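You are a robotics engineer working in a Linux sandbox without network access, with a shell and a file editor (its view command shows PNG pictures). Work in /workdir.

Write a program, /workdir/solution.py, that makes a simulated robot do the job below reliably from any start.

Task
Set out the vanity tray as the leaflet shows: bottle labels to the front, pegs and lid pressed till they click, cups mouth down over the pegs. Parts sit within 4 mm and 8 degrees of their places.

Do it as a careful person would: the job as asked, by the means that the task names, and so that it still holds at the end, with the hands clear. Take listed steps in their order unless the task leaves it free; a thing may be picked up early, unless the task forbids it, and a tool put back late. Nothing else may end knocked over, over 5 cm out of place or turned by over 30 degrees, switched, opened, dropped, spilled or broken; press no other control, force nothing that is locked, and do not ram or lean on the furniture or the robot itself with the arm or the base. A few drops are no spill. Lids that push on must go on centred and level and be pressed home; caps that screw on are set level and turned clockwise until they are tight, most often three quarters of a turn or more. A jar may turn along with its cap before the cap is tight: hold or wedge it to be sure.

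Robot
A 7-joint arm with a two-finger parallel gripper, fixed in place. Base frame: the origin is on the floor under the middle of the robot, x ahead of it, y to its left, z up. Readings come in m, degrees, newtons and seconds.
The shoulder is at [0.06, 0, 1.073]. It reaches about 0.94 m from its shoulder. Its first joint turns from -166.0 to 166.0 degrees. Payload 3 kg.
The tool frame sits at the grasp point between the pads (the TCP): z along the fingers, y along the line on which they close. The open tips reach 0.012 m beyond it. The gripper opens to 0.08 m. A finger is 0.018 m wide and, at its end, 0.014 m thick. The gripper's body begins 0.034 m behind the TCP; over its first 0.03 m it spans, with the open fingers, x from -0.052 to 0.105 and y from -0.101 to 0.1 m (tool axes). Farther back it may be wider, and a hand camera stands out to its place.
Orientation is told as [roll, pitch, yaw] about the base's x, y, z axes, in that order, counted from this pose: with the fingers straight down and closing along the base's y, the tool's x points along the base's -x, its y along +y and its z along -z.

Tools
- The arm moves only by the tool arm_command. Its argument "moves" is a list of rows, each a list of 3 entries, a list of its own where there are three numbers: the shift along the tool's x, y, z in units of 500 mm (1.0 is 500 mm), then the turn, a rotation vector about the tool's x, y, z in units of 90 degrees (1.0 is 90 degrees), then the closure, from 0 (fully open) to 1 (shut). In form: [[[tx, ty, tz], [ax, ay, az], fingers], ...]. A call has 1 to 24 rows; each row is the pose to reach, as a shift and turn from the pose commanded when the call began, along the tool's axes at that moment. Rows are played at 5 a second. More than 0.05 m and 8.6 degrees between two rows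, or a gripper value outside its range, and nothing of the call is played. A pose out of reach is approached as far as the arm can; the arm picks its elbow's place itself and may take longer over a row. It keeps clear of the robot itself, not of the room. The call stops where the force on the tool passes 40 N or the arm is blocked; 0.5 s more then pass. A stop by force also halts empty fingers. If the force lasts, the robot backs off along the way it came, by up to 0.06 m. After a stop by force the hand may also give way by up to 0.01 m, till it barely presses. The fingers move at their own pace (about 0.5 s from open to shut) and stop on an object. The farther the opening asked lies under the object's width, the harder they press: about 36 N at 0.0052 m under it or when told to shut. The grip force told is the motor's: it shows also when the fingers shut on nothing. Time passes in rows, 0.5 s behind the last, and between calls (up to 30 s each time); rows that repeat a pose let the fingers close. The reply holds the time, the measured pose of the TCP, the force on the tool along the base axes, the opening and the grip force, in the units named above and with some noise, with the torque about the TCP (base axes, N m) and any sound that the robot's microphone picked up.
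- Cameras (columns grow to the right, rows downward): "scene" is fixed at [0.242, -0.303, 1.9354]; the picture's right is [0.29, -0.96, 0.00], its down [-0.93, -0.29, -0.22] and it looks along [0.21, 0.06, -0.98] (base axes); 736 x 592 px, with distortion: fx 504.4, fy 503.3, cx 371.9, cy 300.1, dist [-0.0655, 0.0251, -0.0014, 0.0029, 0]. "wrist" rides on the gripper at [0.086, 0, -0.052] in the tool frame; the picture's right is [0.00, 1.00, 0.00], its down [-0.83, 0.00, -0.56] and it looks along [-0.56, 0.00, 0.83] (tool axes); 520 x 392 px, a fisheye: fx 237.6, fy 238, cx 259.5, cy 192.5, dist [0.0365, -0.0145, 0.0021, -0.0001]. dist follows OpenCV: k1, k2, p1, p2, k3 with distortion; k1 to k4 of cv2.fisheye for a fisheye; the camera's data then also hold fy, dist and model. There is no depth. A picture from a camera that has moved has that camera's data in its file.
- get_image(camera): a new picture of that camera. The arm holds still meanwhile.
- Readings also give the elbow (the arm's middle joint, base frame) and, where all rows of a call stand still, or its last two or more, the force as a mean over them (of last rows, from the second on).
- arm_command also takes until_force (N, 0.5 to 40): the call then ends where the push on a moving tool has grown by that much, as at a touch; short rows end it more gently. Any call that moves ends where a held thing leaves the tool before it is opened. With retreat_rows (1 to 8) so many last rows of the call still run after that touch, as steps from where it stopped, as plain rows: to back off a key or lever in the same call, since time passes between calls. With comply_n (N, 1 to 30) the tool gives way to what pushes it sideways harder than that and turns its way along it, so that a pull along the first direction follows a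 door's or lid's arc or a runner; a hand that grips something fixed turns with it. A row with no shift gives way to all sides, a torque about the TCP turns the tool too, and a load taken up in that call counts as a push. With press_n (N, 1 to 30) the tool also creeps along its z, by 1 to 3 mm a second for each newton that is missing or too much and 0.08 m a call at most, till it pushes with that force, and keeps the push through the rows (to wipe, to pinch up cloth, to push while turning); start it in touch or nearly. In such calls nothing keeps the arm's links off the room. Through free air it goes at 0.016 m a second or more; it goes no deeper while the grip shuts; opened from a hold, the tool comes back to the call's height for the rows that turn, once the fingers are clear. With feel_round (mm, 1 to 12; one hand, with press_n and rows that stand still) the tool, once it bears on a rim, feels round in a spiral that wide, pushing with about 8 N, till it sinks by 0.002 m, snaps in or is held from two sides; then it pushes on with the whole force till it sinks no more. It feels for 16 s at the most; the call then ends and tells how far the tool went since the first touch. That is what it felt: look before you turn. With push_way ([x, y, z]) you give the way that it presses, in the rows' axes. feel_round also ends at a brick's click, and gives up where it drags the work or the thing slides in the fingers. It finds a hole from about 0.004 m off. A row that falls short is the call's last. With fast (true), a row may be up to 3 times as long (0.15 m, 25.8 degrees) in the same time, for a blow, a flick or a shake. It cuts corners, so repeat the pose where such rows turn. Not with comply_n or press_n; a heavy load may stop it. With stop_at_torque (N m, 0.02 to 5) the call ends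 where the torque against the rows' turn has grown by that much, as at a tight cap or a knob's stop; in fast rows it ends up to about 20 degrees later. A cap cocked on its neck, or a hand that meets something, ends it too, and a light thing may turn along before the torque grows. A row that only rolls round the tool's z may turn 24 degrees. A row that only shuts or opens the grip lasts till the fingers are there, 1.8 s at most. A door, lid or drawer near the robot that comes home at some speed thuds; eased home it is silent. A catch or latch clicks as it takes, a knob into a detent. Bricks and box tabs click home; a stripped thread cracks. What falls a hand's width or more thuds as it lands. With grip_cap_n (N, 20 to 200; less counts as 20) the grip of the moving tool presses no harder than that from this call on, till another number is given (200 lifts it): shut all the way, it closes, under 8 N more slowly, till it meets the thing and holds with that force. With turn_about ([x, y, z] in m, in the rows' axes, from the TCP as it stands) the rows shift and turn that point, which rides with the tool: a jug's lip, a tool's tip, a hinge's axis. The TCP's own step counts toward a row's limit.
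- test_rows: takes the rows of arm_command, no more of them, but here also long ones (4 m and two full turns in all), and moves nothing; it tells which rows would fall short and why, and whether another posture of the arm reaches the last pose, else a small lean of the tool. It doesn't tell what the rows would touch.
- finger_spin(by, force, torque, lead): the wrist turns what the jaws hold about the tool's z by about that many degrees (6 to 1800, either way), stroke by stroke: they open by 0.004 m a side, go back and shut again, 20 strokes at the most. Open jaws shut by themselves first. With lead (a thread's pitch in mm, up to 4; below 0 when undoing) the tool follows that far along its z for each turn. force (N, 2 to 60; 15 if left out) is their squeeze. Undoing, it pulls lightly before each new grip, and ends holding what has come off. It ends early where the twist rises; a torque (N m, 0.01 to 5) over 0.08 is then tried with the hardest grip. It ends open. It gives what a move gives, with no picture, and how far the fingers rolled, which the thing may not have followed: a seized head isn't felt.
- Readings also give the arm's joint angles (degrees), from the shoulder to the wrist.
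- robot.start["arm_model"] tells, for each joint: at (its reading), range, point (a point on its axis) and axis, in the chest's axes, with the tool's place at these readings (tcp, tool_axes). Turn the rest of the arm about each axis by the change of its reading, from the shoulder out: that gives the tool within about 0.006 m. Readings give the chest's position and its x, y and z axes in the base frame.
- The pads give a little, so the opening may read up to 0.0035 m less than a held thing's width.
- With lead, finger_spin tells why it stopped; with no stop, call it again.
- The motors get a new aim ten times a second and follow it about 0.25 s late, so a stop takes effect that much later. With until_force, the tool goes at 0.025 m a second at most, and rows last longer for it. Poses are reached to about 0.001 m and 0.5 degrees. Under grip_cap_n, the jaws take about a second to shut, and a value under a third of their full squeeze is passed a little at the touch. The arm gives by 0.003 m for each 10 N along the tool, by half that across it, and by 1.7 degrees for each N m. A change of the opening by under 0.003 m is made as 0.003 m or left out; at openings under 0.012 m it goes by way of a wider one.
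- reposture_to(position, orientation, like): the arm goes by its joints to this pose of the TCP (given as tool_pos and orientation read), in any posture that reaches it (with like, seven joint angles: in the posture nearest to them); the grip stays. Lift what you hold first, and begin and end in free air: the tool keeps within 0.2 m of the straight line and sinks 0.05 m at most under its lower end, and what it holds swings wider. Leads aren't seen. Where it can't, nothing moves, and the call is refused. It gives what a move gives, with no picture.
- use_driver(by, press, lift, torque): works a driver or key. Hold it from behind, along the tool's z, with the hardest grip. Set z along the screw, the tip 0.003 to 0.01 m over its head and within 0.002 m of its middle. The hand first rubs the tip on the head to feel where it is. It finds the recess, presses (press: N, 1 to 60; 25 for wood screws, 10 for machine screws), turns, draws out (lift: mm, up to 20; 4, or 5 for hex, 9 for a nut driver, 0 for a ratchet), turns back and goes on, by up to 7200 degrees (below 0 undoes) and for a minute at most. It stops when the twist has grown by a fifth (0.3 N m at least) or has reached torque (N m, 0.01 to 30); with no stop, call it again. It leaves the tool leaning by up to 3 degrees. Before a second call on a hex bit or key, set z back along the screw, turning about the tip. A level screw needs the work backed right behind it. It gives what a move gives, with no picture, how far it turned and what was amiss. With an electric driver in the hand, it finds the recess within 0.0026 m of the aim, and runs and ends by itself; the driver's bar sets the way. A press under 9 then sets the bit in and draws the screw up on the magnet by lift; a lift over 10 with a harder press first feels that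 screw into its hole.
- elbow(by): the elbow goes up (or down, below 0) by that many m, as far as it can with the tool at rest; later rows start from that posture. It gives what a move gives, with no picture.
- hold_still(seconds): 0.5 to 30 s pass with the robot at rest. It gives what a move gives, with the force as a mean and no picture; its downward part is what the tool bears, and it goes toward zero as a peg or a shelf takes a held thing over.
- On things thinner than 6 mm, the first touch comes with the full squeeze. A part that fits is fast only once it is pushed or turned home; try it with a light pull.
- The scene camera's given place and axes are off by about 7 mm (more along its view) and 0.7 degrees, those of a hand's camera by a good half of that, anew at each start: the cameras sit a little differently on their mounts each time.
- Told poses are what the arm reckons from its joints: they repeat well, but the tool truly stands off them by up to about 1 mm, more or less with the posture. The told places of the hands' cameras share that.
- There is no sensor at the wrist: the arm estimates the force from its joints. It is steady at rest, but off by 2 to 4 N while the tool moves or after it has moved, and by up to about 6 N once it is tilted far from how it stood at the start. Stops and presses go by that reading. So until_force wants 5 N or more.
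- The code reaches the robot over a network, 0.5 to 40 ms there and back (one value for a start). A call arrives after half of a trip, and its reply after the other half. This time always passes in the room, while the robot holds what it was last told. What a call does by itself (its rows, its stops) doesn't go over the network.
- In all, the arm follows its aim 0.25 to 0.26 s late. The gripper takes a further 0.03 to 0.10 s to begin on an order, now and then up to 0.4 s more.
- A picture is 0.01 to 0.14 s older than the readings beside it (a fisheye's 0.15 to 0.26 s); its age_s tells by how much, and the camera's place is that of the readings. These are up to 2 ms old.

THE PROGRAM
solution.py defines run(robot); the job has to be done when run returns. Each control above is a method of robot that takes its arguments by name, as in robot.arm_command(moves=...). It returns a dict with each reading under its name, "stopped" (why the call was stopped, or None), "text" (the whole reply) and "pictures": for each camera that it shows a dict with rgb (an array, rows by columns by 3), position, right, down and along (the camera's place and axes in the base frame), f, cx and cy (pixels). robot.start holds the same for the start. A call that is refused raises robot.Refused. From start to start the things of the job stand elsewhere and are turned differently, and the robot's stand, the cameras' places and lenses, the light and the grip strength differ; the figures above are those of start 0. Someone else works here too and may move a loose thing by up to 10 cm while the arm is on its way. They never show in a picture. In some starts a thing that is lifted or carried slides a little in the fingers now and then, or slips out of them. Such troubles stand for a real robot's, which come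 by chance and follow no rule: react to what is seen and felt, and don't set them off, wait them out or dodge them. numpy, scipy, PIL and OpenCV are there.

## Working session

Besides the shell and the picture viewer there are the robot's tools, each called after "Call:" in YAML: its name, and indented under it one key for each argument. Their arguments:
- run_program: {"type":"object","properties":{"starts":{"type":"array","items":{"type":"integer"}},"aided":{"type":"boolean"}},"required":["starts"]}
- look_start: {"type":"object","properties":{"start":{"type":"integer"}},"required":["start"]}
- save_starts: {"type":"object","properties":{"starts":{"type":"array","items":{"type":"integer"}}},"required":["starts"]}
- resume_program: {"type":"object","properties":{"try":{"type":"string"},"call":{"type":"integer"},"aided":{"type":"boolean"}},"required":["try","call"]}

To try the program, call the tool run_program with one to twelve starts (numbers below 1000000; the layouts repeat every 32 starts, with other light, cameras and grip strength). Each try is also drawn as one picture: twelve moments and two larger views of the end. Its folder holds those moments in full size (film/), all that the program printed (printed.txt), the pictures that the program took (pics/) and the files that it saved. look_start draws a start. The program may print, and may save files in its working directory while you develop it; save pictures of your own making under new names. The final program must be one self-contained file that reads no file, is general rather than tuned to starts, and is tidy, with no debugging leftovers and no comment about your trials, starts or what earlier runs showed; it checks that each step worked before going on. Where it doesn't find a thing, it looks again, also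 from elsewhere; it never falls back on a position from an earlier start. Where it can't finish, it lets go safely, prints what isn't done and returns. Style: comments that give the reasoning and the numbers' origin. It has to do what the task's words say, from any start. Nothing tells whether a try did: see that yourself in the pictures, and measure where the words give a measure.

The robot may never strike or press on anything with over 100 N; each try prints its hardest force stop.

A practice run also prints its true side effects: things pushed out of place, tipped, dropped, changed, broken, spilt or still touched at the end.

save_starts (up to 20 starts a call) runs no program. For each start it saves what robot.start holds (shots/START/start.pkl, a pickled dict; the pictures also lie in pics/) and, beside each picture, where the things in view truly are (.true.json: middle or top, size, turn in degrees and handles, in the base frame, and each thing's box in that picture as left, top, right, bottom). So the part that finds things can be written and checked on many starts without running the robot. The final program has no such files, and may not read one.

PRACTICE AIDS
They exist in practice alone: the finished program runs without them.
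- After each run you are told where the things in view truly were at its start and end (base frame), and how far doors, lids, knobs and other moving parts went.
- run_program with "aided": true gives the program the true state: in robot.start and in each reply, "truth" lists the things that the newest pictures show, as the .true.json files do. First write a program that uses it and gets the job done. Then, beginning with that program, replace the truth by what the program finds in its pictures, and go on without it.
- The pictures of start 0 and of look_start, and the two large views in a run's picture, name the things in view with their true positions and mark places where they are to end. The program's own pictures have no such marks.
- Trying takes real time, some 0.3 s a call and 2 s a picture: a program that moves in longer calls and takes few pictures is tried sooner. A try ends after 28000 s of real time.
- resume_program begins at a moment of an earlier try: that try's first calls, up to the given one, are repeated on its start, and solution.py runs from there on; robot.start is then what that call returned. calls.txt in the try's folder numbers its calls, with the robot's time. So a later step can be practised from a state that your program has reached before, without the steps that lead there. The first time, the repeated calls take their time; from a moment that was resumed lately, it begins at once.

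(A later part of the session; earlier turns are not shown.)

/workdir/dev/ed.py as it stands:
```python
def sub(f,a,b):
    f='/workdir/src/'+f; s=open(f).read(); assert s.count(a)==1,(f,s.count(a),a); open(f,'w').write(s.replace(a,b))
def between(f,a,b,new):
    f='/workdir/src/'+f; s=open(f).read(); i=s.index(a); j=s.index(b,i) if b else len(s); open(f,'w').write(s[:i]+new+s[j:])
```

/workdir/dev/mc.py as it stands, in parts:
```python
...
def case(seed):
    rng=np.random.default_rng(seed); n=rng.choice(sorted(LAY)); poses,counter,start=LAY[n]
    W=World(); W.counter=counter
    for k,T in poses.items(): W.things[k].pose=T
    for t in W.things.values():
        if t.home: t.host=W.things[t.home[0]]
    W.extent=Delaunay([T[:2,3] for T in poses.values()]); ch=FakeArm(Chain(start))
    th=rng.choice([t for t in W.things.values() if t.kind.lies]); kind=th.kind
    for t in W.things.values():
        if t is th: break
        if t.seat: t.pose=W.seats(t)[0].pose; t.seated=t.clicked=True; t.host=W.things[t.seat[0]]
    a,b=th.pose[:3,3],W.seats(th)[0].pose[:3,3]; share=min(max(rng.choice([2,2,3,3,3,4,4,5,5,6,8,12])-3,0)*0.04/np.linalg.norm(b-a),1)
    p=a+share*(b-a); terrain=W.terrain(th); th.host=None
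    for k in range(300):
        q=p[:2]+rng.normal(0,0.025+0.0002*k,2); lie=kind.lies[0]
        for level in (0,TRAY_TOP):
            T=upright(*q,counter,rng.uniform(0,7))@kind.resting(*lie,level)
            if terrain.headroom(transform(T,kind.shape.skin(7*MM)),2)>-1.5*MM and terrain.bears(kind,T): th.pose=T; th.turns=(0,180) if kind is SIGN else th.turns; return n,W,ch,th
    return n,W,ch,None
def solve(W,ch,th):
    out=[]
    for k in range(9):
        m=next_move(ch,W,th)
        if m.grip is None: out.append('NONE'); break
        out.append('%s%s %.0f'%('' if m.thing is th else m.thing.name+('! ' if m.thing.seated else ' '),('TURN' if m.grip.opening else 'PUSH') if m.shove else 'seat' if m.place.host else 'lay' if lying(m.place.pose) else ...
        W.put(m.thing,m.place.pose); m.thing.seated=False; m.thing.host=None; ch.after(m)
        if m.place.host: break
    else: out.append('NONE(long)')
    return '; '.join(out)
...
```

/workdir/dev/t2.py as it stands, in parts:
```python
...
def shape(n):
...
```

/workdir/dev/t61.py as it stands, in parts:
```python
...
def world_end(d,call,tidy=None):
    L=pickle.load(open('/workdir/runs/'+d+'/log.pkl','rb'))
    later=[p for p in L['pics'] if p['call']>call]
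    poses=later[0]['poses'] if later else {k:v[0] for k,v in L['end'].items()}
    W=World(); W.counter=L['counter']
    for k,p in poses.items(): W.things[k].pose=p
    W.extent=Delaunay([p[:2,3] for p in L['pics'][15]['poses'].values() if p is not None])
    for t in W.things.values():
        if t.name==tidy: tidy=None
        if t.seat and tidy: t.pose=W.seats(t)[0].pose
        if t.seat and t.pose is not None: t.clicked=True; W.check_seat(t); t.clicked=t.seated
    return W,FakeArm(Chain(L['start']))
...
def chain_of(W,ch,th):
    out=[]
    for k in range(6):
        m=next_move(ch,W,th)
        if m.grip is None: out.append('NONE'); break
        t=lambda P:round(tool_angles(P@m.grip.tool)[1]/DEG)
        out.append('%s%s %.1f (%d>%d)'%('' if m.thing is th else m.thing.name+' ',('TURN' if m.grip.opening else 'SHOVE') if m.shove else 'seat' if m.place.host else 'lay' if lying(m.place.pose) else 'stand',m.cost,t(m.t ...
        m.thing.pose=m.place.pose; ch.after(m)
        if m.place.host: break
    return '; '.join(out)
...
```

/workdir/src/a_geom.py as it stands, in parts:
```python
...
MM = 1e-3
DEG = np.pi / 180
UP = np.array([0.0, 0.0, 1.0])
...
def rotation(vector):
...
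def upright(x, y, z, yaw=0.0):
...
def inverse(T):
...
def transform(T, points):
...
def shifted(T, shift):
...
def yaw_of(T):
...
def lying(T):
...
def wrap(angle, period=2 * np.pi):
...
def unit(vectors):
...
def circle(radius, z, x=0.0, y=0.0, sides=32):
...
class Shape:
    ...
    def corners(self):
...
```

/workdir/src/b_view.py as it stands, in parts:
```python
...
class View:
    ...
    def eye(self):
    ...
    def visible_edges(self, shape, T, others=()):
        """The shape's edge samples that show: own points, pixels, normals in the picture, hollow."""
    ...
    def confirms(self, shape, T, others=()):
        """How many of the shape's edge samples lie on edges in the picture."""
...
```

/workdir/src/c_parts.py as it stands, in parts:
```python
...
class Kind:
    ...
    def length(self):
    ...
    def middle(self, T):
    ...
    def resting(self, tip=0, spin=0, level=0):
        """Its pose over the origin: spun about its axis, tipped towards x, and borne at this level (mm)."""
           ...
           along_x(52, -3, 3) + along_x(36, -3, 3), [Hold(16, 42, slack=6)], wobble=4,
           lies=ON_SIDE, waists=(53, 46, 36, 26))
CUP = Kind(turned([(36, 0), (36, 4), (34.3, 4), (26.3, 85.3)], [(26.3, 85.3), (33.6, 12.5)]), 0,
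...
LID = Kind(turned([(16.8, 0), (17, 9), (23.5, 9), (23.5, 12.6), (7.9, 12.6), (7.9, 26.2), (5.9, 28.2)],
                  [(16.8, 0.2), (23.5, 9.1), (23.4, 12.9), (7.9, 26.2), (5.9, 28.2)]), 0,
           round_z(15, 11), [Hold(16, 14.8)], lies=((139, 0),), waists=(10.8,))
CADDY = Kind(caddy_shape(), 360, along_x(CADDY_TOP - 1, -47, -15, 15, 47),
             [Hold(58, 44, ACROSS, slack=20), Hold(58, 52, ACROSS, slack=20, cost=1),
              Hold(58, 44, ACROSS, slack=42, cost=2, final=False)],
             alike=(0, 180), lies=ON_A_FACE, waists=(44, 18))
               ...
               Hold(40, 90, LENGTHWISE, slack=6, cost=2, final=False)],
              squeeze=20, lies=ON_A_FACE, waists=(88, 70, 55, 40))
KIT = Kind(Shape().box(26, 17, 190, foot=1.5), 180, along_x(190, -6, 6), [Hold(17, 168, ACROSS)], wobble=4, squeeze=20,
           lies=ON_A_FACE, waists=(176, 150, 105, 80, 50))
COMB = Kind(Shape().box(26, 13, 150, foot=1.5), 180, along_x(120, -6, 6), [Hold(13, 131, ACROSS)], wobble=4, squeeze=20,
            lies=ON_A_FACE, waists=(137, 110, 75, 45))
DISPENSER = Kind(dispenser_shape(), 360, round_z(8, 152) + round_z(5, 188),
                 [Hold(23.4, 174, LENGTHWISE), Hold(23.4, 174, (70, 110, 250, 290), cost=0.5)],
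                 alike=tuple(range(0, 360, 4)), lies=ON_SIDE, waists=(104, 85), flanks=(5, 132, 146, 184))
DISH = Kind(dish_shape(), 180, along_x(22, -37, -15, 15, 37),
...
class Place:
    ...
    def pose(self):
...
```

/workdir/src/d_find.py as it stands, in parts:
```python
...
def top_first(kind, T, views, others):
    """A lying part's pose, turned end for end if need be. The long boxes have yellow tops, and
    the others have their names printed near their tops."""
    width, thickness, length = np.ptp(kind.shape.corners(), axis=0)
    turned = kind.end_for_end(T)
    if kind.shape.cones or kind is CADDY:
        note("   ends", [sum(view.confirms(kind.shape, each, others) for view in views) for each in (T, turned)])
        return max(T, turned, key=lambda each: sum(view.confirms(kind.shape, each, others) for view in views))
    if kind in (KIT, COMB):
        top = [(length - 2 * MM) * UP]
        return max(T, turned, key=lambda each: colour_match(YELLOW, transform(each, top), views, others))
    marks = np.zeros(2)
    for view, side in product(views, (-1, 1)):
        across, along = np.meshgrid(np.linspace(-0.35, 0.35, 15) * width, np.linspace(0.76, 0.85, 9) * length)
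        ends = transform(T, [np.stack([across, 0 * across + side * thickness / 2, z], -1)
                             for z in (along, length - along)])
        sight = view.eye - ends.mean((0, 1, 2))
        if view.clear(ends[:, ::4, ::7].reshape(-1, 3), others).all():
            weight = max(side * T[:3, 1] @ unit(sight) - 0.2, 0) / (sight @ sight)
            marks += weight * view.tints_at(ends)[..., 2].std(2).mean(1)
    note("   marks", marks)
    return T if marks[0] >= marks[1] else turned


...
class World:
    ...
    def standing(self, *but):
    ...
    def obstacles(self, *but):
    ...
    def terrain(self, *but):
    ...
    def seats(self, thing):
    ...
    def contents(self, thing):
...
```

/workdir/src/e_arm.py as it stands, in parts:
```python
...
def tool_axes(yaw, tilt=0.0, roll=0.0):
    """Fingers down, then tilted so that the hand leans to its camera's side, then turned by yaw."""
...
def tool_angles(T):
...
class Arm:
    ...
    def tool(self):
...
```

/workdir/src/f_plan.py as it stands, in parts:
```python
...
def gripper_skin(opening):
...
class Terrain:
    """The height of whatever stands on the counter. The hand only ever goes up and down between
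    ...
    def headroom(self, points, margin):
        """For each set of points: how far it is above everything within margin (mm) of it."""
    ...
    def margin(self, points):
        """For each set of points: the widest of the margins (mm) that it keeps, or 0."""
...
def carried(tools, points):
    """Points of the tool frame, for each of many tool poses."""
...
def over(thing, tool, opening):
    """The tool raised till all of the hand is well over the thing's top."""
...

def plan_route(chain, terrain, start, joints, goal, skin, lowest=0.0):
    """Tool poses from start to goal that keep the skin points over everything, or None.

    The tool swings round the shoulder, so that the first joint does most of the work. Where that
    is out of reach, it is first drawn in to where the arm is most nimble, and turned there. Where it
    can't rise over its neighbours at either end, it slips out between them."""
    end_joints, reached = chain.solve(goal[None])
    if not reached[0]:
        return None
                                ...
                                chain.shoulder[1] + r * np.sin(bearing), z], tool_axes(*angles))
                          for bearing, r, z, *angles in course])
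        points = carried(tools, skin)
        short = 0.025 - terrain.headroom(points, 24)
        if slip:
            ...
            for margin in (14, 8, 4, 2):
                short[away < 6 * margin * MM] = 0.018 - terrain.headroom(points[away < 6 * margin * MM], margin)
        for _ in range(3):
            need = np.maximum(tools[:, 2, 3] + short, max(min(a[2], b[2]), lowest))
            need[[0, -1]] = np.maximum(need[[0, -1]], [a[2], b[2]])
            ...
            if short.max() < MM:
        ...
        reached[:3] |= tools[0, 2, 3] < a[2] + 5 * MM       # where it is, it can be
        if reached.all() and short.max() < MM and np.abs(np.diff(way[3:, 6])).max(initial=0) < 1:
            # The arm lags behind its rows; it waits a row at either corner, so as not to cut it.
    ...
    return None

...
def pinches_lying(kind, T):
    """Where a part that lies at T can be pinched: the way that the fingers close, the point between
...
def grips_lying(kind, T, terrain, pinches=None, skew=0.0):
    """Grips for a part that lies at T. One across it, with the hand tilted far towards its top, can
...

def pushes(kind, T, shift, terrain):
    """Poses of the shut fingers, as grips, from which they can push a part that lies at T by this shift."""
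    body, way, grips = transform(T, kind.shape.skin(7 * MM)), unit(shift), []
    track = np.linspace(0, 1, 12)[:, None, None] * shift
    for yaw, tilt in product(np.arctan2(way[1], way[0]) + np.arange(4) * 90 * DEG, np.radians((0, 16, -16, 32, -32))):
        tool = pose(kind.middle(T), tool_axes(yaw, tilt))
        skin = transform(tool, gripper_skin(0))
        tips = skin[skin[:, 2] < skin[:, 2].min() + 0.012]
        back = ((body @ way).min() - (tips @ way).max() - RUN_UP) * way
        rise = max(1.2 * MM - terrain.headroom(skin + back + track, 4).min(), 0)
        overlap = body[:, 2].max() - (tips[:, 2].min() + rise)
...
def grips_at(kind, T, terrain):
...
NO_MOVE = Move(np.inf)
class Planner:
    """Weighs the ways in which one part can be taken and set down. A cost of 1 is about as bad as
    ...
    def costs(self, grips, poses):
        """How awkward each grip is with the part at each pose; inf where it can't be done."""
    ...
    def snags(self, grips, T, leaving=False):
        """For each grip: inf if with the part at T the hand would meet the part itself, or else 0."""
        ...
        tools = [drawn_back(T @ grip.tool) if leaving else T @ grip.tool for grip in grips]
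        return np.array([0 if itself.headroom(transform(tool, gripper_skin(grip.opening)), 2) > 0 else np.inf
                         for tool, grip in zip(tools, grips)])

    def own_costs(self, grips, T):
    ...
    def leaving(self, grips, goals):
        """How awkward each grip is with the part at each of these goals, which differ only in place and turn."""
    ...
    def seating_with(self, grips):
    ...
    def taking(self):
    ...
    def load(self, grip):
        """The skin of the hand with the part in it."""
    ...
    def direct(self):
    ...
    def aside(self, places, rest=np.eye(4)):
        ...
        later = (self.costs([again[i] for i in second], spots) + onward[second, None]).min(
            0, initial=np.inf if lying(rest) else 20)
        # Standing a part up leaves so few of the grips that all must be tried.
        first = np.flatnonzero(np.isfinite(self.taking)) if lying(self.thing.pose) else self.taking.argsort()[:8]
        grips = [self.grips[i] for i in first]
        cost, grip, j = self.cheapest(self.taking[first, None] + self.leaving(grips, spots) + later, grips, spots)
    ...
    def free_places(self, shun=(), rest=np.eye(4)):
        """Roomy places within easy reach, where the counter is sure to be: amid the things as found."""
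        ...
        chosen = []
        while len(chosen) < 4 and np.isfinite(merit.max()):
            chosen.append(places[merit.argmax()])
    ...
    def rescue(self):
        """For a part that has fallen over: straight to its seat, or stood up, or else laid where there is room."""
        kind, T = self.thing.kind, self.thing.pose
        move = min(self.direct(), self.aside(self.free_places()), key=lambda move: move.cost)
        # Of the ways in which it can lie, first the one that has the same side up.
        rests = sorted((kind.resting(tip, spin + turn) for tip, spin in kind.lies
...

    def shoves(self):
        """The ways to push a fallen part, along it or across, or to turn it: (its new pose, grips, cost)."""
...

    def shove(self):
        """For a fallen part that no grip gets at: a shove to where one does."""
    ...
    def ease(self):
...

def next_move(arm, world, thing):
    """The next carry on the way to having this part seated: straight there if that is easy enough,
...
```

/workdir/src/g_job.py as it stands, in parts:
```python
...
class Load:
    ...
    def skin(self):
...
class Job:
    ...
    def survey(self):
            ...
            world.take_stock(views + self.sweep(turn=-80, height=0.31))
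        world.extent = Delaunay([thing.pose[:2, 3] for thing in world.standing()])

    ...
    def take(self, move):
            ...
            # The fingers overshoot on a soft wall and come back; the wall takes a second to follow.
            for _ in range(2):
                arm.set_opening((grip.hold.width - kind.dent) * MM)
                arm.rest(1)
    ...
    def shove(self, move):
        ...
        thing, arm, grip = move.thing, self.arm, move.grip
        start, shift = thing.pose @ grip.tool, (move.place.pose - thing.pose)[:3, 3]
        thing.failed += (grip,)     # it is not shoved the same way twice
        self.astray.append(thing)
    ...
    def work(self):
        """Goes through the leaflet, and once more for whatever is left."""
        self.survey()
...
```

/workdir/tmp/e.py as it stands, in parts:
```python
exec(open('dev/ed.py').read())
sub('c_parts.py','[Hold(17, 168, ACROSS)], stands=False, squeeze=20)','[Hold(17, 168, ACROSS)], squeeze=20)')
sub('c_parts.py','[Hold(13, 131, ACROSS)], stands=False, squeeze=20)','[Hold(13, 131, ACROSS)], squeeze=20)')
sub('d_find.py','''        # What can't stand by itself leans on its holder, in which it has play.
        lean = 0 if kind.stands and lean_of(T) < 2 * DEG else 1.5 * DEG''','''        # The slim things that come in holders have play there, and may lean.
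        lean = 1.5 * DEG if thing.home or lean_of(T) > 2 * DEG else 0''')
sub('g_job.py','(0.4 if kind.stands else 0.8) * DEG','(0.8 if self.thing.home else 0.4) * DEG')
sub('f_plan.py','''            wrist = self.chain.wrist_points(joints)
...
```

```bash
cd /workdir && sed -i 's/ch.after(m)$/ch.after(m) if not m.shove else ch.go(pose((0.55,0,1.05),tool_axes(0)))/' dev/mc.py && cat > /tmp/t.py <<'EOF'
import sys; sys.argv=sys.argv[:1]
exec(open('/workdir/dev/mc.py').read().split("if __name__=='__main__' and amc")[0])
for s in (1027,):
    n,W,ch,th=case(s); P=Planner(ch,W,th); kind=th.kind; T=th.pose
    rest=kind.resting(90); places=P.free_places(rest=rest)
    spots=P.spots(places,rest); again = grips_at(kind, spots[0], Terrain([], W.counter))
    seat = P.seating_with(again).min(1); stood = P.leaving(again, P.spots(places, np.eye(4))).min(1); own=P.own_costs(again,spots[0]); c=P.costs(again,spots)
    for g,a,b,o,cc in zip(again,seat,stood,own,c):
        lean=np.degrees(np.arcsin(-g.tool[2,2]))
        if lean>24 and g.hold.width<30:
            tools=np.array([S@g.tool for S in spots]); j,r=ch.chain.solve(tools); m=P.terrain.margin(carried(tools,gripper_skin(g.opening)))
            print(round(lean),'cam up' if tool_angles(spots[0]@g.tool)[1]<0 else 'cam down',(1000*g.tool[:3,3]).round(1),'seat %.1f stood %.1f own %.1f'%(a,b,o),'spots ok',np.isfinite(cc).sum(),'reach',r.sum(),'margin',(m>0).sum())
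EOF
python3 /tmp/t.py;  python3 dev/mcw.py 4 9 1078 51 64 1077 1080| cut -c1-200
```

```text
52 cam up [-10.9   0.   53. ] seat inf stood inf own 4.2 spots ok 0 reach 39 margin 0
48 cam up [-8.1  0.  53. ] seat inf stood 6.2 own 2.7 spots ok 0 reach 40 margin 0
44 cam up [-8.3  0.  53. ] seat inf stood inf own 2.7 spots ok 0 reach 41 margin 0
40 cam up [-8.4  0.  53. ] seat inf stood inf own 2.6 spots ok 0 reach 41 margin 0
36 cam up [-8.4  0.  53. ] seat inf stood inf own 2.6 spots ok 0 reach 41 margin 0
32 cam up [-8.3  0.  53. ] seat inf stood inf own 2.5 spots ok 4 reach 42 margin 4
28 cam up [-8.2  0.  53. ] seat inf stood inf own 2.4 spots ok 4 reach 45 margin 4
52 cam up [-10.9   0.   46. ] seat inf stood inf own 4.2 spots ok 0 reach 39 margin 0
48 cam up [-8.1  0.  46. ] seat inf stood inf own 2.7 spots ok 0 reach 41 margin 0
44 cam up [-8.3  0.  46. ] seat inf stood inf own 2.7 spots ok 0 reach 41 margin 0
40 cam up [-8.4  0.  46. ] seat inf stood inf own 2.6 spots ok 0 reach 41 margin 0
36 cam up [-8.4  0.  46. ] seat inf stood inf own 2.6 spots ok 0 reach 41 margin 0
32 cam up [-8.3  0.  46. ] seat inf stood inf own 2.5 spots ok 4 reach 42 margin 4
28 cam up [-8.2  0.  46. ] seat inf stood inf own 2.4 spots ok 6 reach 45 margin 6
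52 cam up [-10.9   0.   36. ] seat inf stood inf own 4.2 spots ok 0 reach 41 margin 0
48 cam up [-8.1  0.  36. ] seat inf stood inf own 2.7 spots ok 0 reach 41 margin 0
44 cam up [-8.3  0.  36. ] seat inf stood inf own 2.7 spots ok 0 reach 41 margin 0
40 cam up [-8.4  0.  36. ] seat inf stood inf own 2.6 spots ok 0 reach 41 margin 0
36 cam up [-8.4  0.  36. ] seat inf stood inf own 2.6 spots ok 1 reach 42 margin 1
32 cam up [-8.3  0.  36. ] seat inf stood inf own 2.5 spots ok 5 reach 44 margin 5
28 cam up [-8.2  0.  36. ] seat inf stood inf own 2.4 spots ok 5 reach 46 margin 5
52 cam up [-10.9   0.   26. ] seat inf stood inf own 4.2 spots ok 0 reach 40 margin 0
48 cam up [-8.1  0.  26. ] seat inf stood inf own 2.7 spots ok 0 reach 40 margin 0
44 cam up [-8.3  0.  26. ] seat inf stood inf own 2.7 spots ok 0 reach 40 margin 0
40 cam up [-8.4  0.  26. ] seat inf stood inf own 2.6 spots ok 0 reach 40 margin 0
36 cam up [-8.4  0.  26. ] seat inf stood inf own 2.6 spots ok 0 reach 41 margin 0
32 cam up [-8.3  0.  26. ] seat inf stood inf own 2.5 spots ok 4 reach 43 margin 4
28 cam up [-8.2  0.  26. ] seat inf stood inf own 2.4 spots ok 4 reach 46 margin 4
4 NONE
body lotion polar [0.49 0.52] axis vs bearing -170 grips 19 feasible 2
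 reached 4 margin 19 wrist 4
  [(-24, 24, 76, np.float64(3.3))]
   taking 3.3 [-142.  -24.    0.] route in False route out True
   taking 7.6 [-142.  -20.    0.] route in True route out True
   taking inf [-142.  -64.    0.] route in False route out False
9 TURN 10; stand 6; seat 2
shower gel polar [0.45 0.49] axis vs bearing -26 grips 435 feasible 166
 reached 352 margin 188 wrist 347
  [(0, 90, 80, np.float64(2.5)), (16, 74, 82, np.float64(3.3)), (32, 58, 83, np.float64(4.9)), (8, 82, 81, np.float64(3.3)), (-8, 82, 81, np.float64(3.3)), (-16, 74, 82, np.float64(3.8)), (32, 58, 83,
   taking 0.3 [105.  -0.   0.] route in True route out True
   taking 0.3 [-75.  -0.   0.] route in True route out True
   taking 0.6 [120.   8.   0.] route in True route out True
1078 TURN 10; lay 7; stand 4; seat 2
body lotion polar [0.51 0.58] axis vs bearing -29 grips 435 feasible 222
 reached 353 margin 247 wrist 348
  [(0, 90, 80, np.float64(2.5)), (16, 74, 82, np.float64(3.3)), (32, 58, 83, np.float64(4.9)), (0, 90, 80, np.float64(6.5)), (-8, 82, 81, np.float64(6.8)), (16, 74, 82, np.float64(3.8)), (24, 66, 83, 
   taking 0.0 [-45.  -0.   0.] route in True route out True
   taking 0.0 [135.  -0.   0.] route in True route out True
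   taking 0.3 [135.   8.   0.] route in True route out True
51 NONE
body lotion polar [0.34 0.5 ] axis vs bearing 67 grips 0 feasible 0
64 NONE
body lotion polar [0.65 0.51] axis vs bearing -24 grips 0 feasible 0
1077 NONE
body lotion polar [0.4 0.5] axis vs bearing 178 grips 21 feasible 2
 reached 2 margin 21 wrist 2
  [(-24, 24, 76, np.float64(6.2))]
   taking 6.2 [-159.  -24.    0.] route in True route out True
   taking 7.9 [-159.  -20.    0.] route in True route out True
   taking inf [-159.  -64.    0.] route in False route out False
1080 NONE
body lotion polar [0.5  0.59] axis vs bearing -56 grips 0 feasible 0
```

```bash
cd /workdir && cat > dev/prdbg.py <<'EOF'
src=open('/workdir/src/f_plan.py').read(); src=src[src.index('def plan_route'):src.index('# -----',src.index('def plan_route'))]
src=src.replace('def plan_route','def pr').replace("        if reached.all() and","        print('     ',slip,radius,'unreached',np.flatnonzero(~reached)[[0,-1]] if not reached.all() else None,len(reached),'short',short.max().round(3),'z',tools[:,2,3].max().round(3),'jump',np.abs(np.diff(way[3:, 6])).max(initial=0).round(2),(way[np.argmin(reached)]/DEG).round())\n        if reached.all() and")
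exec(src)
EOF
cat > /tmp/t.py <<'EOF'
import sys; sys.argv=sys.argv[:1]
exec(open('/workdir/dev/mc.py').read().split("if __name__=='__main__' and amc")[0]); exec(open('/workdir/dev/prdbg.py').read())
for s in (4,1077):
    n,W,ch,th=case(s); P=Planner(ch,W,th); g=P.grips[P.taking.argmin()]; st=th.pose@g.tool; kind=th.kind; T=th.pose
    print(s,(tool_angles(st)/DEG).round(),(ch.chain.solve(st[None])[0]/DEG).round())
    if s==4: pr(ch.chain,W.terrain(),ch.tool,ch.joints,over(th,st,g.opening),gripper_skin(g.opening))
    rest = max((kind.resting(tip, spin + turn) for tip, spin in kind.lies for turn in (range(0, 360, 2) if kind.shape.cones else (0, 180))), key=lambda rest: rest[2, :3] @ T[2, :3])
    places=P.free_places(rest=rest); spots=P.spots(places,rest); lv=P.leaving([g],spots)[0]; print(np.sort(lv)[:10].round(1), P.snags([g],spots[0],True))
    j=lv.argmin(); pr(ch.chain,P.terrain,st,ch.chain.solve(st[None])[0][0],spots[j]@g.tool,P.load(g))
EOF
python3 /tmp/t.py
```

```text
4 [-142.  -24.    0.] [[  15.   27.    7.  156.   -9.  -26. -189.]]
      False None unreached None 88 short 0.0 z 1.05 jump 4.26 [  0.  -8.   0. 132.  -0.  57.   0.]
      False 0.5 unreached [87 91] 97 short 0.0 z 1.05 jump 5.97 [  18.   11.   12.  150.   28.   -4. -209.]
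      False 0.62 unreached [ 98 109] 115 short 0.0 z 1.05 jump 5.77 [  26.   14.    1.  128.   13.   15. -201.]
      False 0.7 unreached [102 119] 124 short 0.0 z 1.05 jump 5.7 [  26.   25.    1.  110.   12.   21. -202.]
      True None unreached None 88 short 0.0 z 1.05 jump 1.37 [  0.  -8.   0. 132.  -0.  57.   0.]
      True 0.5 unreached [87 90] 97 short 0.0 z 1.05 jump 5.96 [  18.   11.   12.  150.   28.   -4. -209.]
      True 0.62 unreached [ 98 109] 115 short 0.0 z 1.05 jump 5.77 [  26.   14.    1.  128.   13.   15. -201.]
      True 0.7 unreached [102 118] 124 short 0.0 z 1.05 jump 5.68 [  26.   25.    1.  110.   12.   21. -202.]
[inf inf inf inf inf inf inf inf inf inf] [inf]
      False None unreached [6 6] 85 short 0.0 z 0.985 jump 1.75 [  58.    7.  -18.  157.   38.   -8. -201.]
      False 0.62 unreached [ 4 15] 103 short 0.0 z 0.988 jump 5.8 [ 29.  10.   7. 146.  65.   0. 112.]
      False 0.5 unreached [5 8] 103 short 0.0 z 0.984 jump 5.86 [ 29.  10.   7. 146.  65.   0. 112.]
      False 0.7 unreached [ 4 21] 112 short 0.0 z 0.951 jump 5.75 [ 29.  10.   7. 146.  65.   0. 112.]
      True None unreached [6 6] 85 short 0.0 z 0.985 jump 1.75 [  58.    7.  -18.  157.   38.   -8. -201.]
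      True 0.62 unreached [ 5 15] 103 short 0.0 z 0.988 jump 5.8 [ 28.  11.   7. 145.  60.   0. 116.]
      True 0.5 unreached [6 8] 103 short 0.0 z 0.984 jump 5.86 [ 26.  12.   9. 144.  65.  -1. 112.]
      True 0.7 unreached [ 4 21] 112 short 0.0 z 0.951 jump 5.75 [ 29.  10.   7. 146.  65.   0. 112.]
1077 [-159.  -24.    0.] [[  26.   25.   -1.  160.    2.  -29. -178.]]
[inf inf inf inf inf inf inf inf inf inf] [inf]
      False None unreached None 79 short 0.0 z 0.987 jump 0.31 [  27.    4.   -0.  165.   10.  -14. -185.]
```

```bash
cd /workdir && cat > /tmp/e3.py <<'EOF'
exec(open('dev/ed.py').read())
sub('f_plan.py','''        return np.array([0 if itself.headroom(transform(tool, gripper_skin(grip.opening)), 2) > 0 else np.inf
                         for tool, grip in zip(tools, grips)])''','''        margin = 0 if lying(T) else 2       # grips for a lying part are made with a margin already
        return np.array([0 if itself.headroom(transform(tool, gripper_skin(grip.opening)), margin) > 0 else np.inf
                         for tool, grip in zip(tools, grips)])''')
sub('f_plan.py','''            0, initial=np.inf if lying(rest) else 20)
''','''            0, initial=np.inf if lying(rest) else 20)
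        best = later.argsort()[:48]
        spots, later = [spots[j] for j in best], later[best]
''')
sub('f_plan.py','while len(chosen) < 4 and','while len(chosen) < (12 if lying(rest) else 4) and')
sub('f_plan.py','np.radians((0, 16, -16, 32, -32))):','np.radians(range(-48, 49, 16))):')
sub('f_plan.py','''    for yaw, tilt in product(np.arctan2(way[1], way[0]) + np.arange(4) * 90 * DEG, ''','''    for yaw, tilt in product(np.arctan2(way[1], way[0]) + np.arange(8) * 45 * DEG, ''')
sub('f_plan.py','''        move = min(self.direct(), self.aside(self.free_places()), key=lambda move: move.cost)
''','''        # The lid lies nearly on its head, farther over than the hand can turn. But it rights itself
        # from up to 57 degrees, by its plug's radius and the height of its middle.
        stood = kind.resting(38) if kind is LID else np.eye(4)
        move = min(self.direct(), self.aside(self.free_places(), stood), key=lambda move: move.cost)
''')
between('f_plan.py','def next_move(arm, world, thing):',None,'''def clearing(planner, movable):
    """A carry that gets one of these parts out of the way, if that helps."""
    arm, world, thing = planner.arm, planner.world, planner.thing
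    ends = [thing.pose[:3, 3], planner.seats[0][:3, 3]]
    limit = Planner(arm, world, thing, movable).ease() + 3
    if planner.ease() <= limit:
        return NO_MOVE
    # Imagine them all gone, then put back those that do no harm, the farthest first.
    movable = sorted(movable, key=lambda other: -np.linalg.norm(other.pose[:3, 3] - ends, axis=1).min())
    for other in movable:
        rest = [each for each in movable if each is not other]
        if Planner(arm, world, thing, rest).ease() <= limit:
            movable = rest
    for other in reversed(movable):
        mover = Planner(arm, world, other)
        move = mover.aside(mover.free_places(shun=ends))
        if np.isfinite(move.cost):
            return move
    return NO_MOVE


def next_move(arm, world, thing):
    """The next carry on the way to having this part seated: straight there if that is easy enough,
    else to a place where it can be taken anew, or else of another part that is in the way."""
    planner = Planner(arm, world, thing)
    move = planner.rescue() if lying(thing.pose) else planner.direct()
    if move.cost < (np.inf if lying(thing.pose) else 8):
        return move
    if np.isfinite(planner.ease()) and not lying(thing.pose):
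        aside = planner.aside(planner.free_places())
        move = aside if aside.cost + 4 < move.cost else move
    if move.cost < 14:
        return move
    parts = [other for other in world.standing(thing) if other.seat and np.isfinite(other.kind.wobble)]
    cleared = clearing(planner, [other for other in parts if not other.seated])
    if cleared.grip or move.grip:
        return cleared if cleared.grip else move
    if lying(thing.pose) and np.isinf(planner.ease()):
        move = planner.shove()
    # As the last resort, a part that is set in already comes out again for a while.
    return move if move.grip else clearing(planner, [other for other in parts
                                                     if not other.clicked and not world.contents(other)])
''')
sub('g_job.py','world.extent = Delaunay([thing.pose[:2, 3] for thing in world.standing()])','''corners = np.vstack([transform(T, shape.corners()) for shape, T in world.obstacles()])
        world.extent = Delaunay(corners[corners[:, 2] < world.counter + 5 * MM, :2])''')
sub('g_job.py','''        """Goes through the leaflet, and once more for whatever is left."""''','''        """Goes through the leaflet, and again for whatever is left."""''')
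sub('g_job.py','''        for _ in range(2):
            for part in parts:''','''        for _ in range(3):
            for part in parts:''')
sub('c_parts.py','waists=(53, 46, 36, 26))','waists=(53, 46, 36, 26, 15))')
sub('c_parts.py','waists=(88, 70, 55, 40))','waists=(88, 70, 55, 40, 12))')
sub('c_parts.py','waists=(176, 150, 105, 80, 50))','waists=(176, 150, 105, 80, 50, 20))')
sub('c_parts.py','waists=(137, 110, 75, 45))','waists=(137, 110, 75, 45, 15))')
sub('c_parts.py','waists=(104, 85), flanks','waists=(104, 85, 50), flanks')
s=open('dev/mc.py').read().replace("W.extent=Delaunay([T[:2,3] for T in poses.values()])","c=np.vstack([transform(T,s.corners()) for s,T in W.obstacles()]); W.extent=Delaunay(c[c[:,2]<counter+5*MM,:2])").replace("t.seated=t.clicked=True;","t.seated=True; t.clicked=t.clicks;").replace("        if m.place.host: break","        if m.thing.kind is LID and not lying(m.thing.pose): m.thing.pose=upright(*m.thing.pose[:2,3],W.counter)\n        if m.place.host: break"); open('dev/mc.py','w').write(s)
EOF
python3 /tmp/e3.py; ids=$(grep NONE tmp/mcA.txt | grep -v " sign \[" | cut -d' ' -f1); a=$(echo $ids | cut -d' ' -f1-17); b=$(echo $ids | cut -d' ' -f18-); (OMP_NUM_THREADS=1 timeout 560 python3 dev/mc.py -s $a > tmp/mc0.txt 2>&1 & OMP_NUM_THREADS=1 timeout 560 python3 dev/mc.py -s $b > tmp/mc1.txt 2>&1; wait); cat tmp/mc0.txt tmp/mc1.txt
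```

```text
4 L15 body lotion [37, -58, 34] r0.48 -> shower gel! stand 3; left cup! stand 0; conditioner! stand 4; stand 9; seat 0 34s
8 L15 lid [301, -230, 15] r0.49 -> shampoo stand 0; NONE 9s
9 L8 shower gel [16, -30, 34] r0.51 -> TURN 10; stand 6; seat 2 10s
11 L2 left cup [200, 88, 51] r0.82 -> NONE 8s
20 L19 lid [233, -136, 15] r0.58 -> NONE 4s
24 L8 lid [138, -116, 15] r0.49 -> NONE 3s
26 L19 pink carton [-422, 202, 8] r0.87 -> NONE 21s
27 L0 dispenser [-156, 289, 29] r0.79 -> NONE 6s
39 L21 orange kit [-364, -17, 8] r0.63 -> NONE 12s
51 L8 body lotion [30, -26, 34] r0.52 -> PUSH 9; lay 12; stand 4; seat 2 16s
58 L10 lid [240, -261, 15] r0.46 -> NONE 3s
60 L3 lid [367, -142, 15] r0.64 -> NONE 3s
64 L10 body lotion [33, -68, 34] r0.55 -> shower gel! stand 3; TURN 4; lay 6; stand 2; seat 0 30s
83 L15 lid [276, -170, 15] r0.51 -> shampoo stand 0; NONE 8s
91 L15 lid [305, -233, 15] r0.50 -> NONE 2s
103 L11 lid [207, -196, 15] r0.52 -> NONE 3s
1006 L10 caddy [-304, 23, 29] r0.68 -> orange kit stand 24; comb stand 26; NONE 54s
1008 L7 right cup [276, 14, 31] r0.83 -> NONE 12s
1010 L14 right peg [360, -135, 8] r0.75 -> lay 11; seat 6 13s
1011 L6 lid [209, -189, 15] r0.57 -> NONE 3s
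1012 L15 lid [289, -226, 15] r0.49 -> shampoo stand 0; shower gel stand 0; NONE 15s
1024 L11 lid [71, -38, 35] r0.55 -> TURN 3; NONE 10s
1027 L12 left peg [349, -238, 28] r0.70 -> lay 8; seat 5 15s
1035 L4 lid [140, -70, 35] r0.60 -> NONE 3s
1036 L7 lid [385, -184, 15] r0.76 -> NONE 4s
1037 L8 lid [-19, 96, 35] r0.62 -> left cup! stand 0; NONE 10s
1038 L9 lid [365, -209, 15] r0.59 -> shampoo stand 0; NONE 9s
1043 L14 right cup [404, 61, 31] r0.91 -> NONE 13s
1052 L13 lid [320, -153, 15] r0.56 -> NONE 3s
1058 L21 left peg [428, -11, 28] r0.84 -> right peg stand 4; NONE 31s
1073 L9 lid [34, -8, 35] r0.57 -> PUSH 5; NONE 8s
1077 L15 body lotion [63, -89, 34] r0.45 -> lay 12; stand 4; seat 2 8s
1078 L19 body lotion [74, -31, 34] r0.61 -> PUSH 6; lay 8; stand 4; seat 2 18s
1080 L12 body lotion [-1, -84, 34] r0.61 -> conditioner! stand 4; lay 14; stand 4; seat 2 20s
1091 L12 right peg [404, -168, 28] r0.79 -> lay 20; stand 9; seat 0 13s
1097 L1 pink carton [-486, -115, 8] r0.62 -> NONE 10s
```

```bash
cd /workdir && cat > /tmp/e4.py <<'EOF'
exec(open('dev/ed.py').read())
between('f_plan.py','        # The lid lies nearly on its head','    def shoves(self):','''        move = min(self.direct(), self.aside(self.free_places()), key=lambda move: move.cost)
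        # The caddy gets from its side to its foot by way of its end. The lid lies farther over than
        # the hand can turn, but it rights itself if it is let go at 64 degrees.
        for tip, spin in kind.lies + ((64, 0),) * (kind is LID):
            rests = [kind.resting(tip, spin + turn) for turn in (range(0, 360, 2) if kind.shape.cones else (0, 180))]
            rests.sort(key=lambda rest: -rest[2, :3] @ T[2, :3])        # the side that is up stays up
            for rest in rests[:2 if kind is CADDY else 1]:
                if np.isinf(move.cost):
                    move = self.aside(self.free_places(rest=rest), rest)
        return move

''')
sub('f_plan.py','''    track = np.linspace(0, 1, 12)[:, None, None] * shift
''','''    track, itself = np.linspace(0, 1, 12)[:, None, None] * shift, Terrain([(kind.shape, T)], 0)
''')
sub('f_plan.py','''rise = max(1.2 * MM - terrain.headroom(skin + back + track, 4).min(), 0)''','''rise = max(1.2 * MM - min(*terrain.headroom(skin + back + track, 4), itself.headroom(skin + back, 2)), 0)''')
EOF
python3 /tmp/e4.py; cat > /tmp/t.py <<'EOF'
import sys; ids=sys.argv[1:]; sys.argv=sys.argv[:1]
exec(open('/workdir/dev/mc.py').read().split("if __name__=='__main__' and amc")[0])
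for s in map(int,ids):
  n,W,ch,th=case(s); P=Planner(ch,W,th); T=th.pose; kind=th.kind; print(s,th.name); out=[]
  for goal,grips,effort in P.shoves():
    swept = carried(np.array([between(T, goal, share) for share in np.linspace(0, 1, 12)]), kind.shape.skin(7 * MM))
    if P.terrain.headroom(swept,-6).min()<-3*MM: continue
    later = P.costs(grips_lying(kind, goal, P.terrain), [goal]).min(initial=np.inf)
    c=P.costs(grips,[T,goal]); d=(1000*(kind.middle(goal)-kind.middle(T))).round().astype(int)
    if np.isfinite(later) or np.isfinite(c.min(initial=np.inf)): out.append('%d,%d t%d n%d L%.0f c%.0f/%.0f'%(d[0],d[1],wrap(yaw_of(goal@inverse(T)))/DEG,len(grips),later,*c.min(0,initial=np.inf)))
  print(' | '.join(out))
EOF
(OMP_NUM_THREADS=1 python3 /tmp/t.py 26 1097 27 39 1008 > /tmp/o1 &  OMP_NUM_THREADS=1 python3 dev/mc.py -s 8 20 24 58 60 91 1024 1035 1036 1073 11 1008 > /tmp/o2; wait); cat /tmp/o1 /tmp/o2
```

```text
26 pink carton

1097 pink carton
4,6 t0 n11 Linf c1/1 | 7,11 t0 n9 Linf c1/1 | 10,16 t0 n8 Linf c1/1 | 14,22 t0 n7 Linf c1/1 | 27,42 t0 n6 Linf c1/0 | 54,84 t0 n5 Linf c1/0 | -11,7 t0 n0 L6 cinf/inf | -16,10 t0 n0 L1 cinf/inf | -22,14 t0 n0 L0 cinf/inf | -4,-6 t0 n9 Linf c1/1 | -7,-11 t0 n8 Linf c1/0 | -10,-16 t0 n8 Linf c1/0 | -14,-22 t0 n8 Linf c1/0 | -27,-42 t0 n7 Linf c1/0 | 6,-4 t0 n25 Linf c0/0 | 11,-7 t0 n23 Linf c0/0 | -9,14 t-49 n0 L0 cinf/inf | -2,4 t-49 n0 L0 cinf/inf | -3,1 t20 n0 L6 cinf/inf | -6,2 t35 n0 L1 cinf/inf
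27 dispenser
7,2 t0 n10 Linf c1/1 | 13,3 t0 n8 Linf c1/1 | 18,4 t0 n6 Linf c1/1 | 25,6 t0 n5 Linf c1/1 | -12,49 t0 n0 L6 cinf/inf | -97,-23 t0 n7 Linf cinf/0 | 2,-7 t0 n18 Linf c0/0 | 3,-13 t0 n18 Linf c0/0 | 4,-18 t0 n13 Linf c0/0 | 6,-25 t0 n9 Linf c0/0 | 2,8 t-49 n0 L0 cinf/inf | -2,-8 t-49 n0 L1 cinf/inf | -14,23 t35 n0 L4 cinf/inf | -24,30 t49 n0 L1 cinf/inf
39 orange kit
5,5 t0 n9 Linf c0/0 | 9,9 t0 n8 Linf c0/1 | 13,14 t0 n5 Linf c0/1 | 18,19 t0 n2 Linf c0/1 | 34,36 t0 n1 Linf c3/3 | 13,-9 t20 n0 L0 cinf/inf
1008 right cup
6,4 t0 n56 Linf c0/0 | 11,7 t0 n56 Linf c0/0 | 16,11 t0 n56 Linf c0/0 | 21,15 t0 n56 Linf c0/0 | 41,28 t0 n56 Linf c0/0 | 83,56 t0 n56 Linf c0/0 | -4,6 t0 n56 Linf c0/0 | -7,11 t0 n56 Linf c0/0 | -11,16 t0 n56 Linf c0/0 | -11,-7 t0 n55 Linf cinf/2 | -16,-11 t0 n55 Linf cinf/1 | -21,-15 t0 n55 L4 cinf/0 | -41,-28 t0 n55 L0 cinf/0 | -83,-56 t0 n55 L0 cinf/0 | 4,-6 t0 n50 Linf c0/0 | 7,-11 t0 n50 Linf c0/0 | 11,-16 t0 n50 Linf c0/0 | 15,-21 t0 n50 Linf c0/0 | 28,-41 t0 n50 Linf c0/0 | 56,-83 t0 n50 Linf c0/0
8 L15 lid [301, -230, 15] r0.49 -> lay 17; stand 5; seat 0 5s
20 L19 lid [233, -136, 15] r0.58 -> lay 15; stand 4; seat 0 6s
24 L8 lid [138, -116, 15] r0.49 -> NONE 4s
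58 L10 lid [240, -261, 15] r0.46 -> lay 9; stand 4; seat 0 6s
60 L3 lid [367, -142, 15] r0.64 -> lay 16; stand 4; seat 0 5s
91 L15 lid [305, -233, 15] r0.50 -> NONE 4s
1024 L11 lid [71, -38, 35] r0.55 -> TURN 3; NONE 11s
1035 L4 lid [140, -70, 35] r0.60 -> NONE 4s
1036 L7 lid [385, -184, 15] r0.76 -> lay 18; stand 4; seat 0 6s
1073 L9 lid [34, -8, 35] r0.57 -> PUSH 5; lay 10; stand 4; seat 0 12s
11 L2 left cup [200, 88, 51] r0.82 -> NONE 8s
1008 L7 right cup [276, 14, 31] r0.83 -> NONE 11s
```

```bash
cd /workdir && cat > /tmp/e5.py <<'EOF'
exec(open('dev/ed.py').read())
between('f_plan.py','def pushes(kind, T, shift, terrain):','        skin = transform(tool, gripper_skin(0))','''def pushes(kind, T, goal, share, terrain):
    """Poses of the shut fingers, as grips, from which they can push a part that lies at T to the goal.
    They push it at this share of its length."""
    start, end = (transform(each, share * kind.length * UP) for each in (T, goal))
    body, way, grips = transform(T, kind.shape.skin(7 * MM)), unit(end - start), []
    body = body[np.abs((body - start) @ np.cross(UP, way)) < 0.02]      # what of it is before the fingers
    track, itself = np.linspace(0, end - start, 12)[:, None], Terrain([(kind.shape, T)], 0)
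    for yaw, tilt in product(np.arctan2(way[1], way[0]) + np.arange(8) * 45 * DEG, np.radians(range(-48, 49, 16))):
        tool = pose(start, tool_axes(yaw, tilt))
''')
between('f_plan.py','    def shoves(self):','    def shove(self):','''    def shoves(self):
        """The ways to push a fallen part, along it, across it or at one end, and to turn it between
        the fingers: (its new pose, grips, cost)."""
        kind, T, terrain = self.thing.kind, self.thing.pose, self.terrain

        def swung(pivot, angle):
            return upright(*pivot, angle) @ pose(-pivot) @ T

        ways = circle(1, 0, sides=4) @ rotation(np.arctan2(T[1, 2], T[0, 2]) * UP).T
        for way, distance in product(ways, np.array([7, 13, 19, 26, 50, 75, 100, 130, 160]) * MM):
            goal = shifted(T, distance * way)
            if distance < 0.03 or self.world.extent.find_simplex(kind.middle(goal)[:2]) >= 0:
                yield goal, pushes(kind, T, goal, 0.5, terrain), distance / 0.02
        for share, distance in product((0.12, 0.88), np.array([14, -14, 28, -28]) * MM):
            goal = swung(transform(T, round(1 - share) * kind.length * UP), distance / kind.length)
            yield goal, pushes(kind, T, goal, share, terrain), 1 + abs(distance) / 0.02
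        for pinch, skew in product(pinches_lying(kind, T), np.radians([20, -20, 35, -35, 50, -50])):
            if abs(transform(inverse(T), pinch[1])[2] / kind.length - 0.5) < 0.3:   # an end would slip away
                yield swung(pinch[1], skew), grips_lying(kind, T, terrain, [pinch], skew), 3 * abs(skew)

''')
sub('g_job.py','''        start, shift = thing.pose @ grip.tool, (move.place.pose - thing.pose)[:3, 3]
''','''        start = thing.pose @ grip.tool
        shift = (move.place.pose @ grip.tool - start)[:3, 3]
''')
sub('d_find.py','''        return max(T, turned, key=lambda each: sum(view.confirms(kind.shape, each, others) for view in views))''','''        # An edge that should show and does not counts against a pose.
        return max(T, turned, key=lambda each: sum(
            view.confirms(kind.shape, each, others) - 0.25 * len(view.visible_edges(kind.shape, each, others)[0])
            for view in views))''')
EOF
python3 /tmp/e5.py; (OMP_NUM_THREADS=1 python3 dev/mc.py -s 26 1097 27 39 10 > /tmp/o1 2>&1 &  OMP_NUM_THREADS=1 python3 dev/mc.py -s 51 64 1078 1058 1006 > /tmp/o2 2>&1; wait); cat /tmp/o1 /tmp/o2;  python3 dev/t61.py 034_start80 507 "body lotion" | tail -1
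```

```text
26 L19 pink carton [-422, 202, 8] r0.87 -> NONE 28s
1097 L1 pink carton [-486, -115, 8] r0.62 -> NONE 17s
27 L0 dispenser [-156, 289, 29] r0.79 -> NONE 6s
39 L21 orange kit [-364, -17, 8] r0.63 -> NONE 17s
10 L16 sign [-478, -151, 2] r0.56 -> NONE 6s
51 L8 body lotion [30, -26, 34] r0.52 -> PUSH 9; lay 12; stand 4; seat 2 16s
64 L10 body lotion [33, -68, 34] r0.55 -> shower gel! stand 3; TURN 4; lay 6; stand 2; seat 0 33s
1078 L19 body lotion [74, -31, 34] r0.61 -> PUSH 4; lay 7; stand 4; seat 2 18s
1058 L21 left peg [428, -11, 28] r0.84 -> right peg stand 4; NONE 28s
1006 L10 caddy [-304, 23, 29] r0.68 -> orange kit stand 24; comb stand 26; NONE 54s
  -> NONE
```

```bash
cd /workdir && sed -i 's/t.clicked=t.seated$/t.clicked=t.seated and t.clicks/' dev/t61.py dev/fall.py && sed -i 's/m.thing.pose=m.place.pose; ch.after(m)$/m.thing.pose=m.place.pose; m.thing.seated=False; m.thing.host=None; ch.after(m) if not m.shove else ch.go(pose((0.55,0,1.05),tool_axes(0)))/; s/for k in range(6):/for k in range(10):/' dev/t61.py && (OMP_NUM_THREADS=1 python3 dev/t61.py 034_start80 507 "body lotion" | tail -1 > /tmp/o1 & cat > /tmp/t2.py <<'EOF'
import sys; ids=sys.argv[1:]; sys.argv=sys.argv[:1]
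exec(open('/workdir/dev/mc.py').read().split("if __name__=='__main__' and amc")[0])
for s in map(int,ids):
  n,W,ch,th=case(s); P=Planner(ch,W,th); T=th.pose; kind=th.kind; print(s,th.name)
  for share, distance in product((0.12, 0.88), np.array([14, -14, 28, -28]) * MM):
    pivot=transform(T, round(1 - share) * kind.length * UP); goal=upright(*pivot, distance / kind.length) @ pose(-pivot) @ T
    grips=pushes(kind, T, goal, share, P.terrain)
    swept = carried(np.array([between(T, goal, share) for share in np.linspace(0, 1, 12)]), kind.shape.skin(7 * MM))
    later = P.costs(grips_lying(kind, goal, P.terrain), [goal]).min(initial=np.inf)
    print(share,distance,len(grips),P.terrain.headroom(swept,-6).min().round(3),round(later,1),P.costs(grips,[T,goal]).min(0,initial=np.inf), 'gap', [m for m in range(2,60,2) if P.terrain.headroom(transform(T,[share*kind.length*UP]),m)<0][:1])
EOF
OMP_NUM_THREADS=1 python3 /tmp/t2.py 1097 27 39; wait); cat /tmp/o1
```

```text
1097 pink carton
0.12 0.014 20 0.0 inf [0.     0.0388] gap [32]
0.12 -0.014 0 0.0 inf [inf inf] gap [32]
0.12 0.028 14 -0.036 inf [0.0006 0.0388] gap [32]
0.12 -0.028 0 0.0 inf [inf inf] gap [32]
0.88 0.014 0 0.0 6.0 [inf inf] gap [46]
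0.88 -0.014 27 0.0 inf [0. 0.] gap [46]
0.88 0.028 0 0.0 1.0 [inf inf] gap [46]
0.88 -0.028 21 0.0 inf [0.     0.0006] gap [46]
27 dispenser
0.12 0.014 19 -0.0 inf [0.     0.0006] gap [54]
0.12 -0.014 0 -0.0 inf [inf inf] gap [54]
0.12 0.028 18 -0.0 inf [0.     0.0006] gap [54]
0.12 -0.028 0 -0.0 inf [inf inf] gap [54]
0.88 0.014 6 -0.0 inf [inf inf] gap []
0.88 -0.014 28 -0.0 inf [0.3388 0.3389] gap []
0.88 0.028 6 -0.0 inf [inf inf] gap []
0.88 -0.028 23 -0.0 inf [inf inf] gap []
39 orange kit
0.12 0.014 0 -0.03 inf [inf inf] gap [18]
0.12 -0.014 0 0.0 inf [inf inf] gap [18]
0.12 0.028 0 -0.035 inf [inf inf] gap [18]
0.12 -0.028 0 0.0 inf [inf inf] gap [18]
0.88 0.014 0 0.0 inf [inf inf] gap [22]
0.88 -0.014 5 -0.035 inf [0.0006 1.    ] gap [22]
0.88 0.028 0 0.0 2.5 [inf inf] gap [22]
0.88 -0.028 2 -0.035 inf [1. 6.] gap [22]
  -> teal kit stand 4.0 (0>0); dispenser stand 0.0 (0>0); lay 5.7 (4>4); stand 4.1 (-48>42); seat 2.5 (0>0)
```

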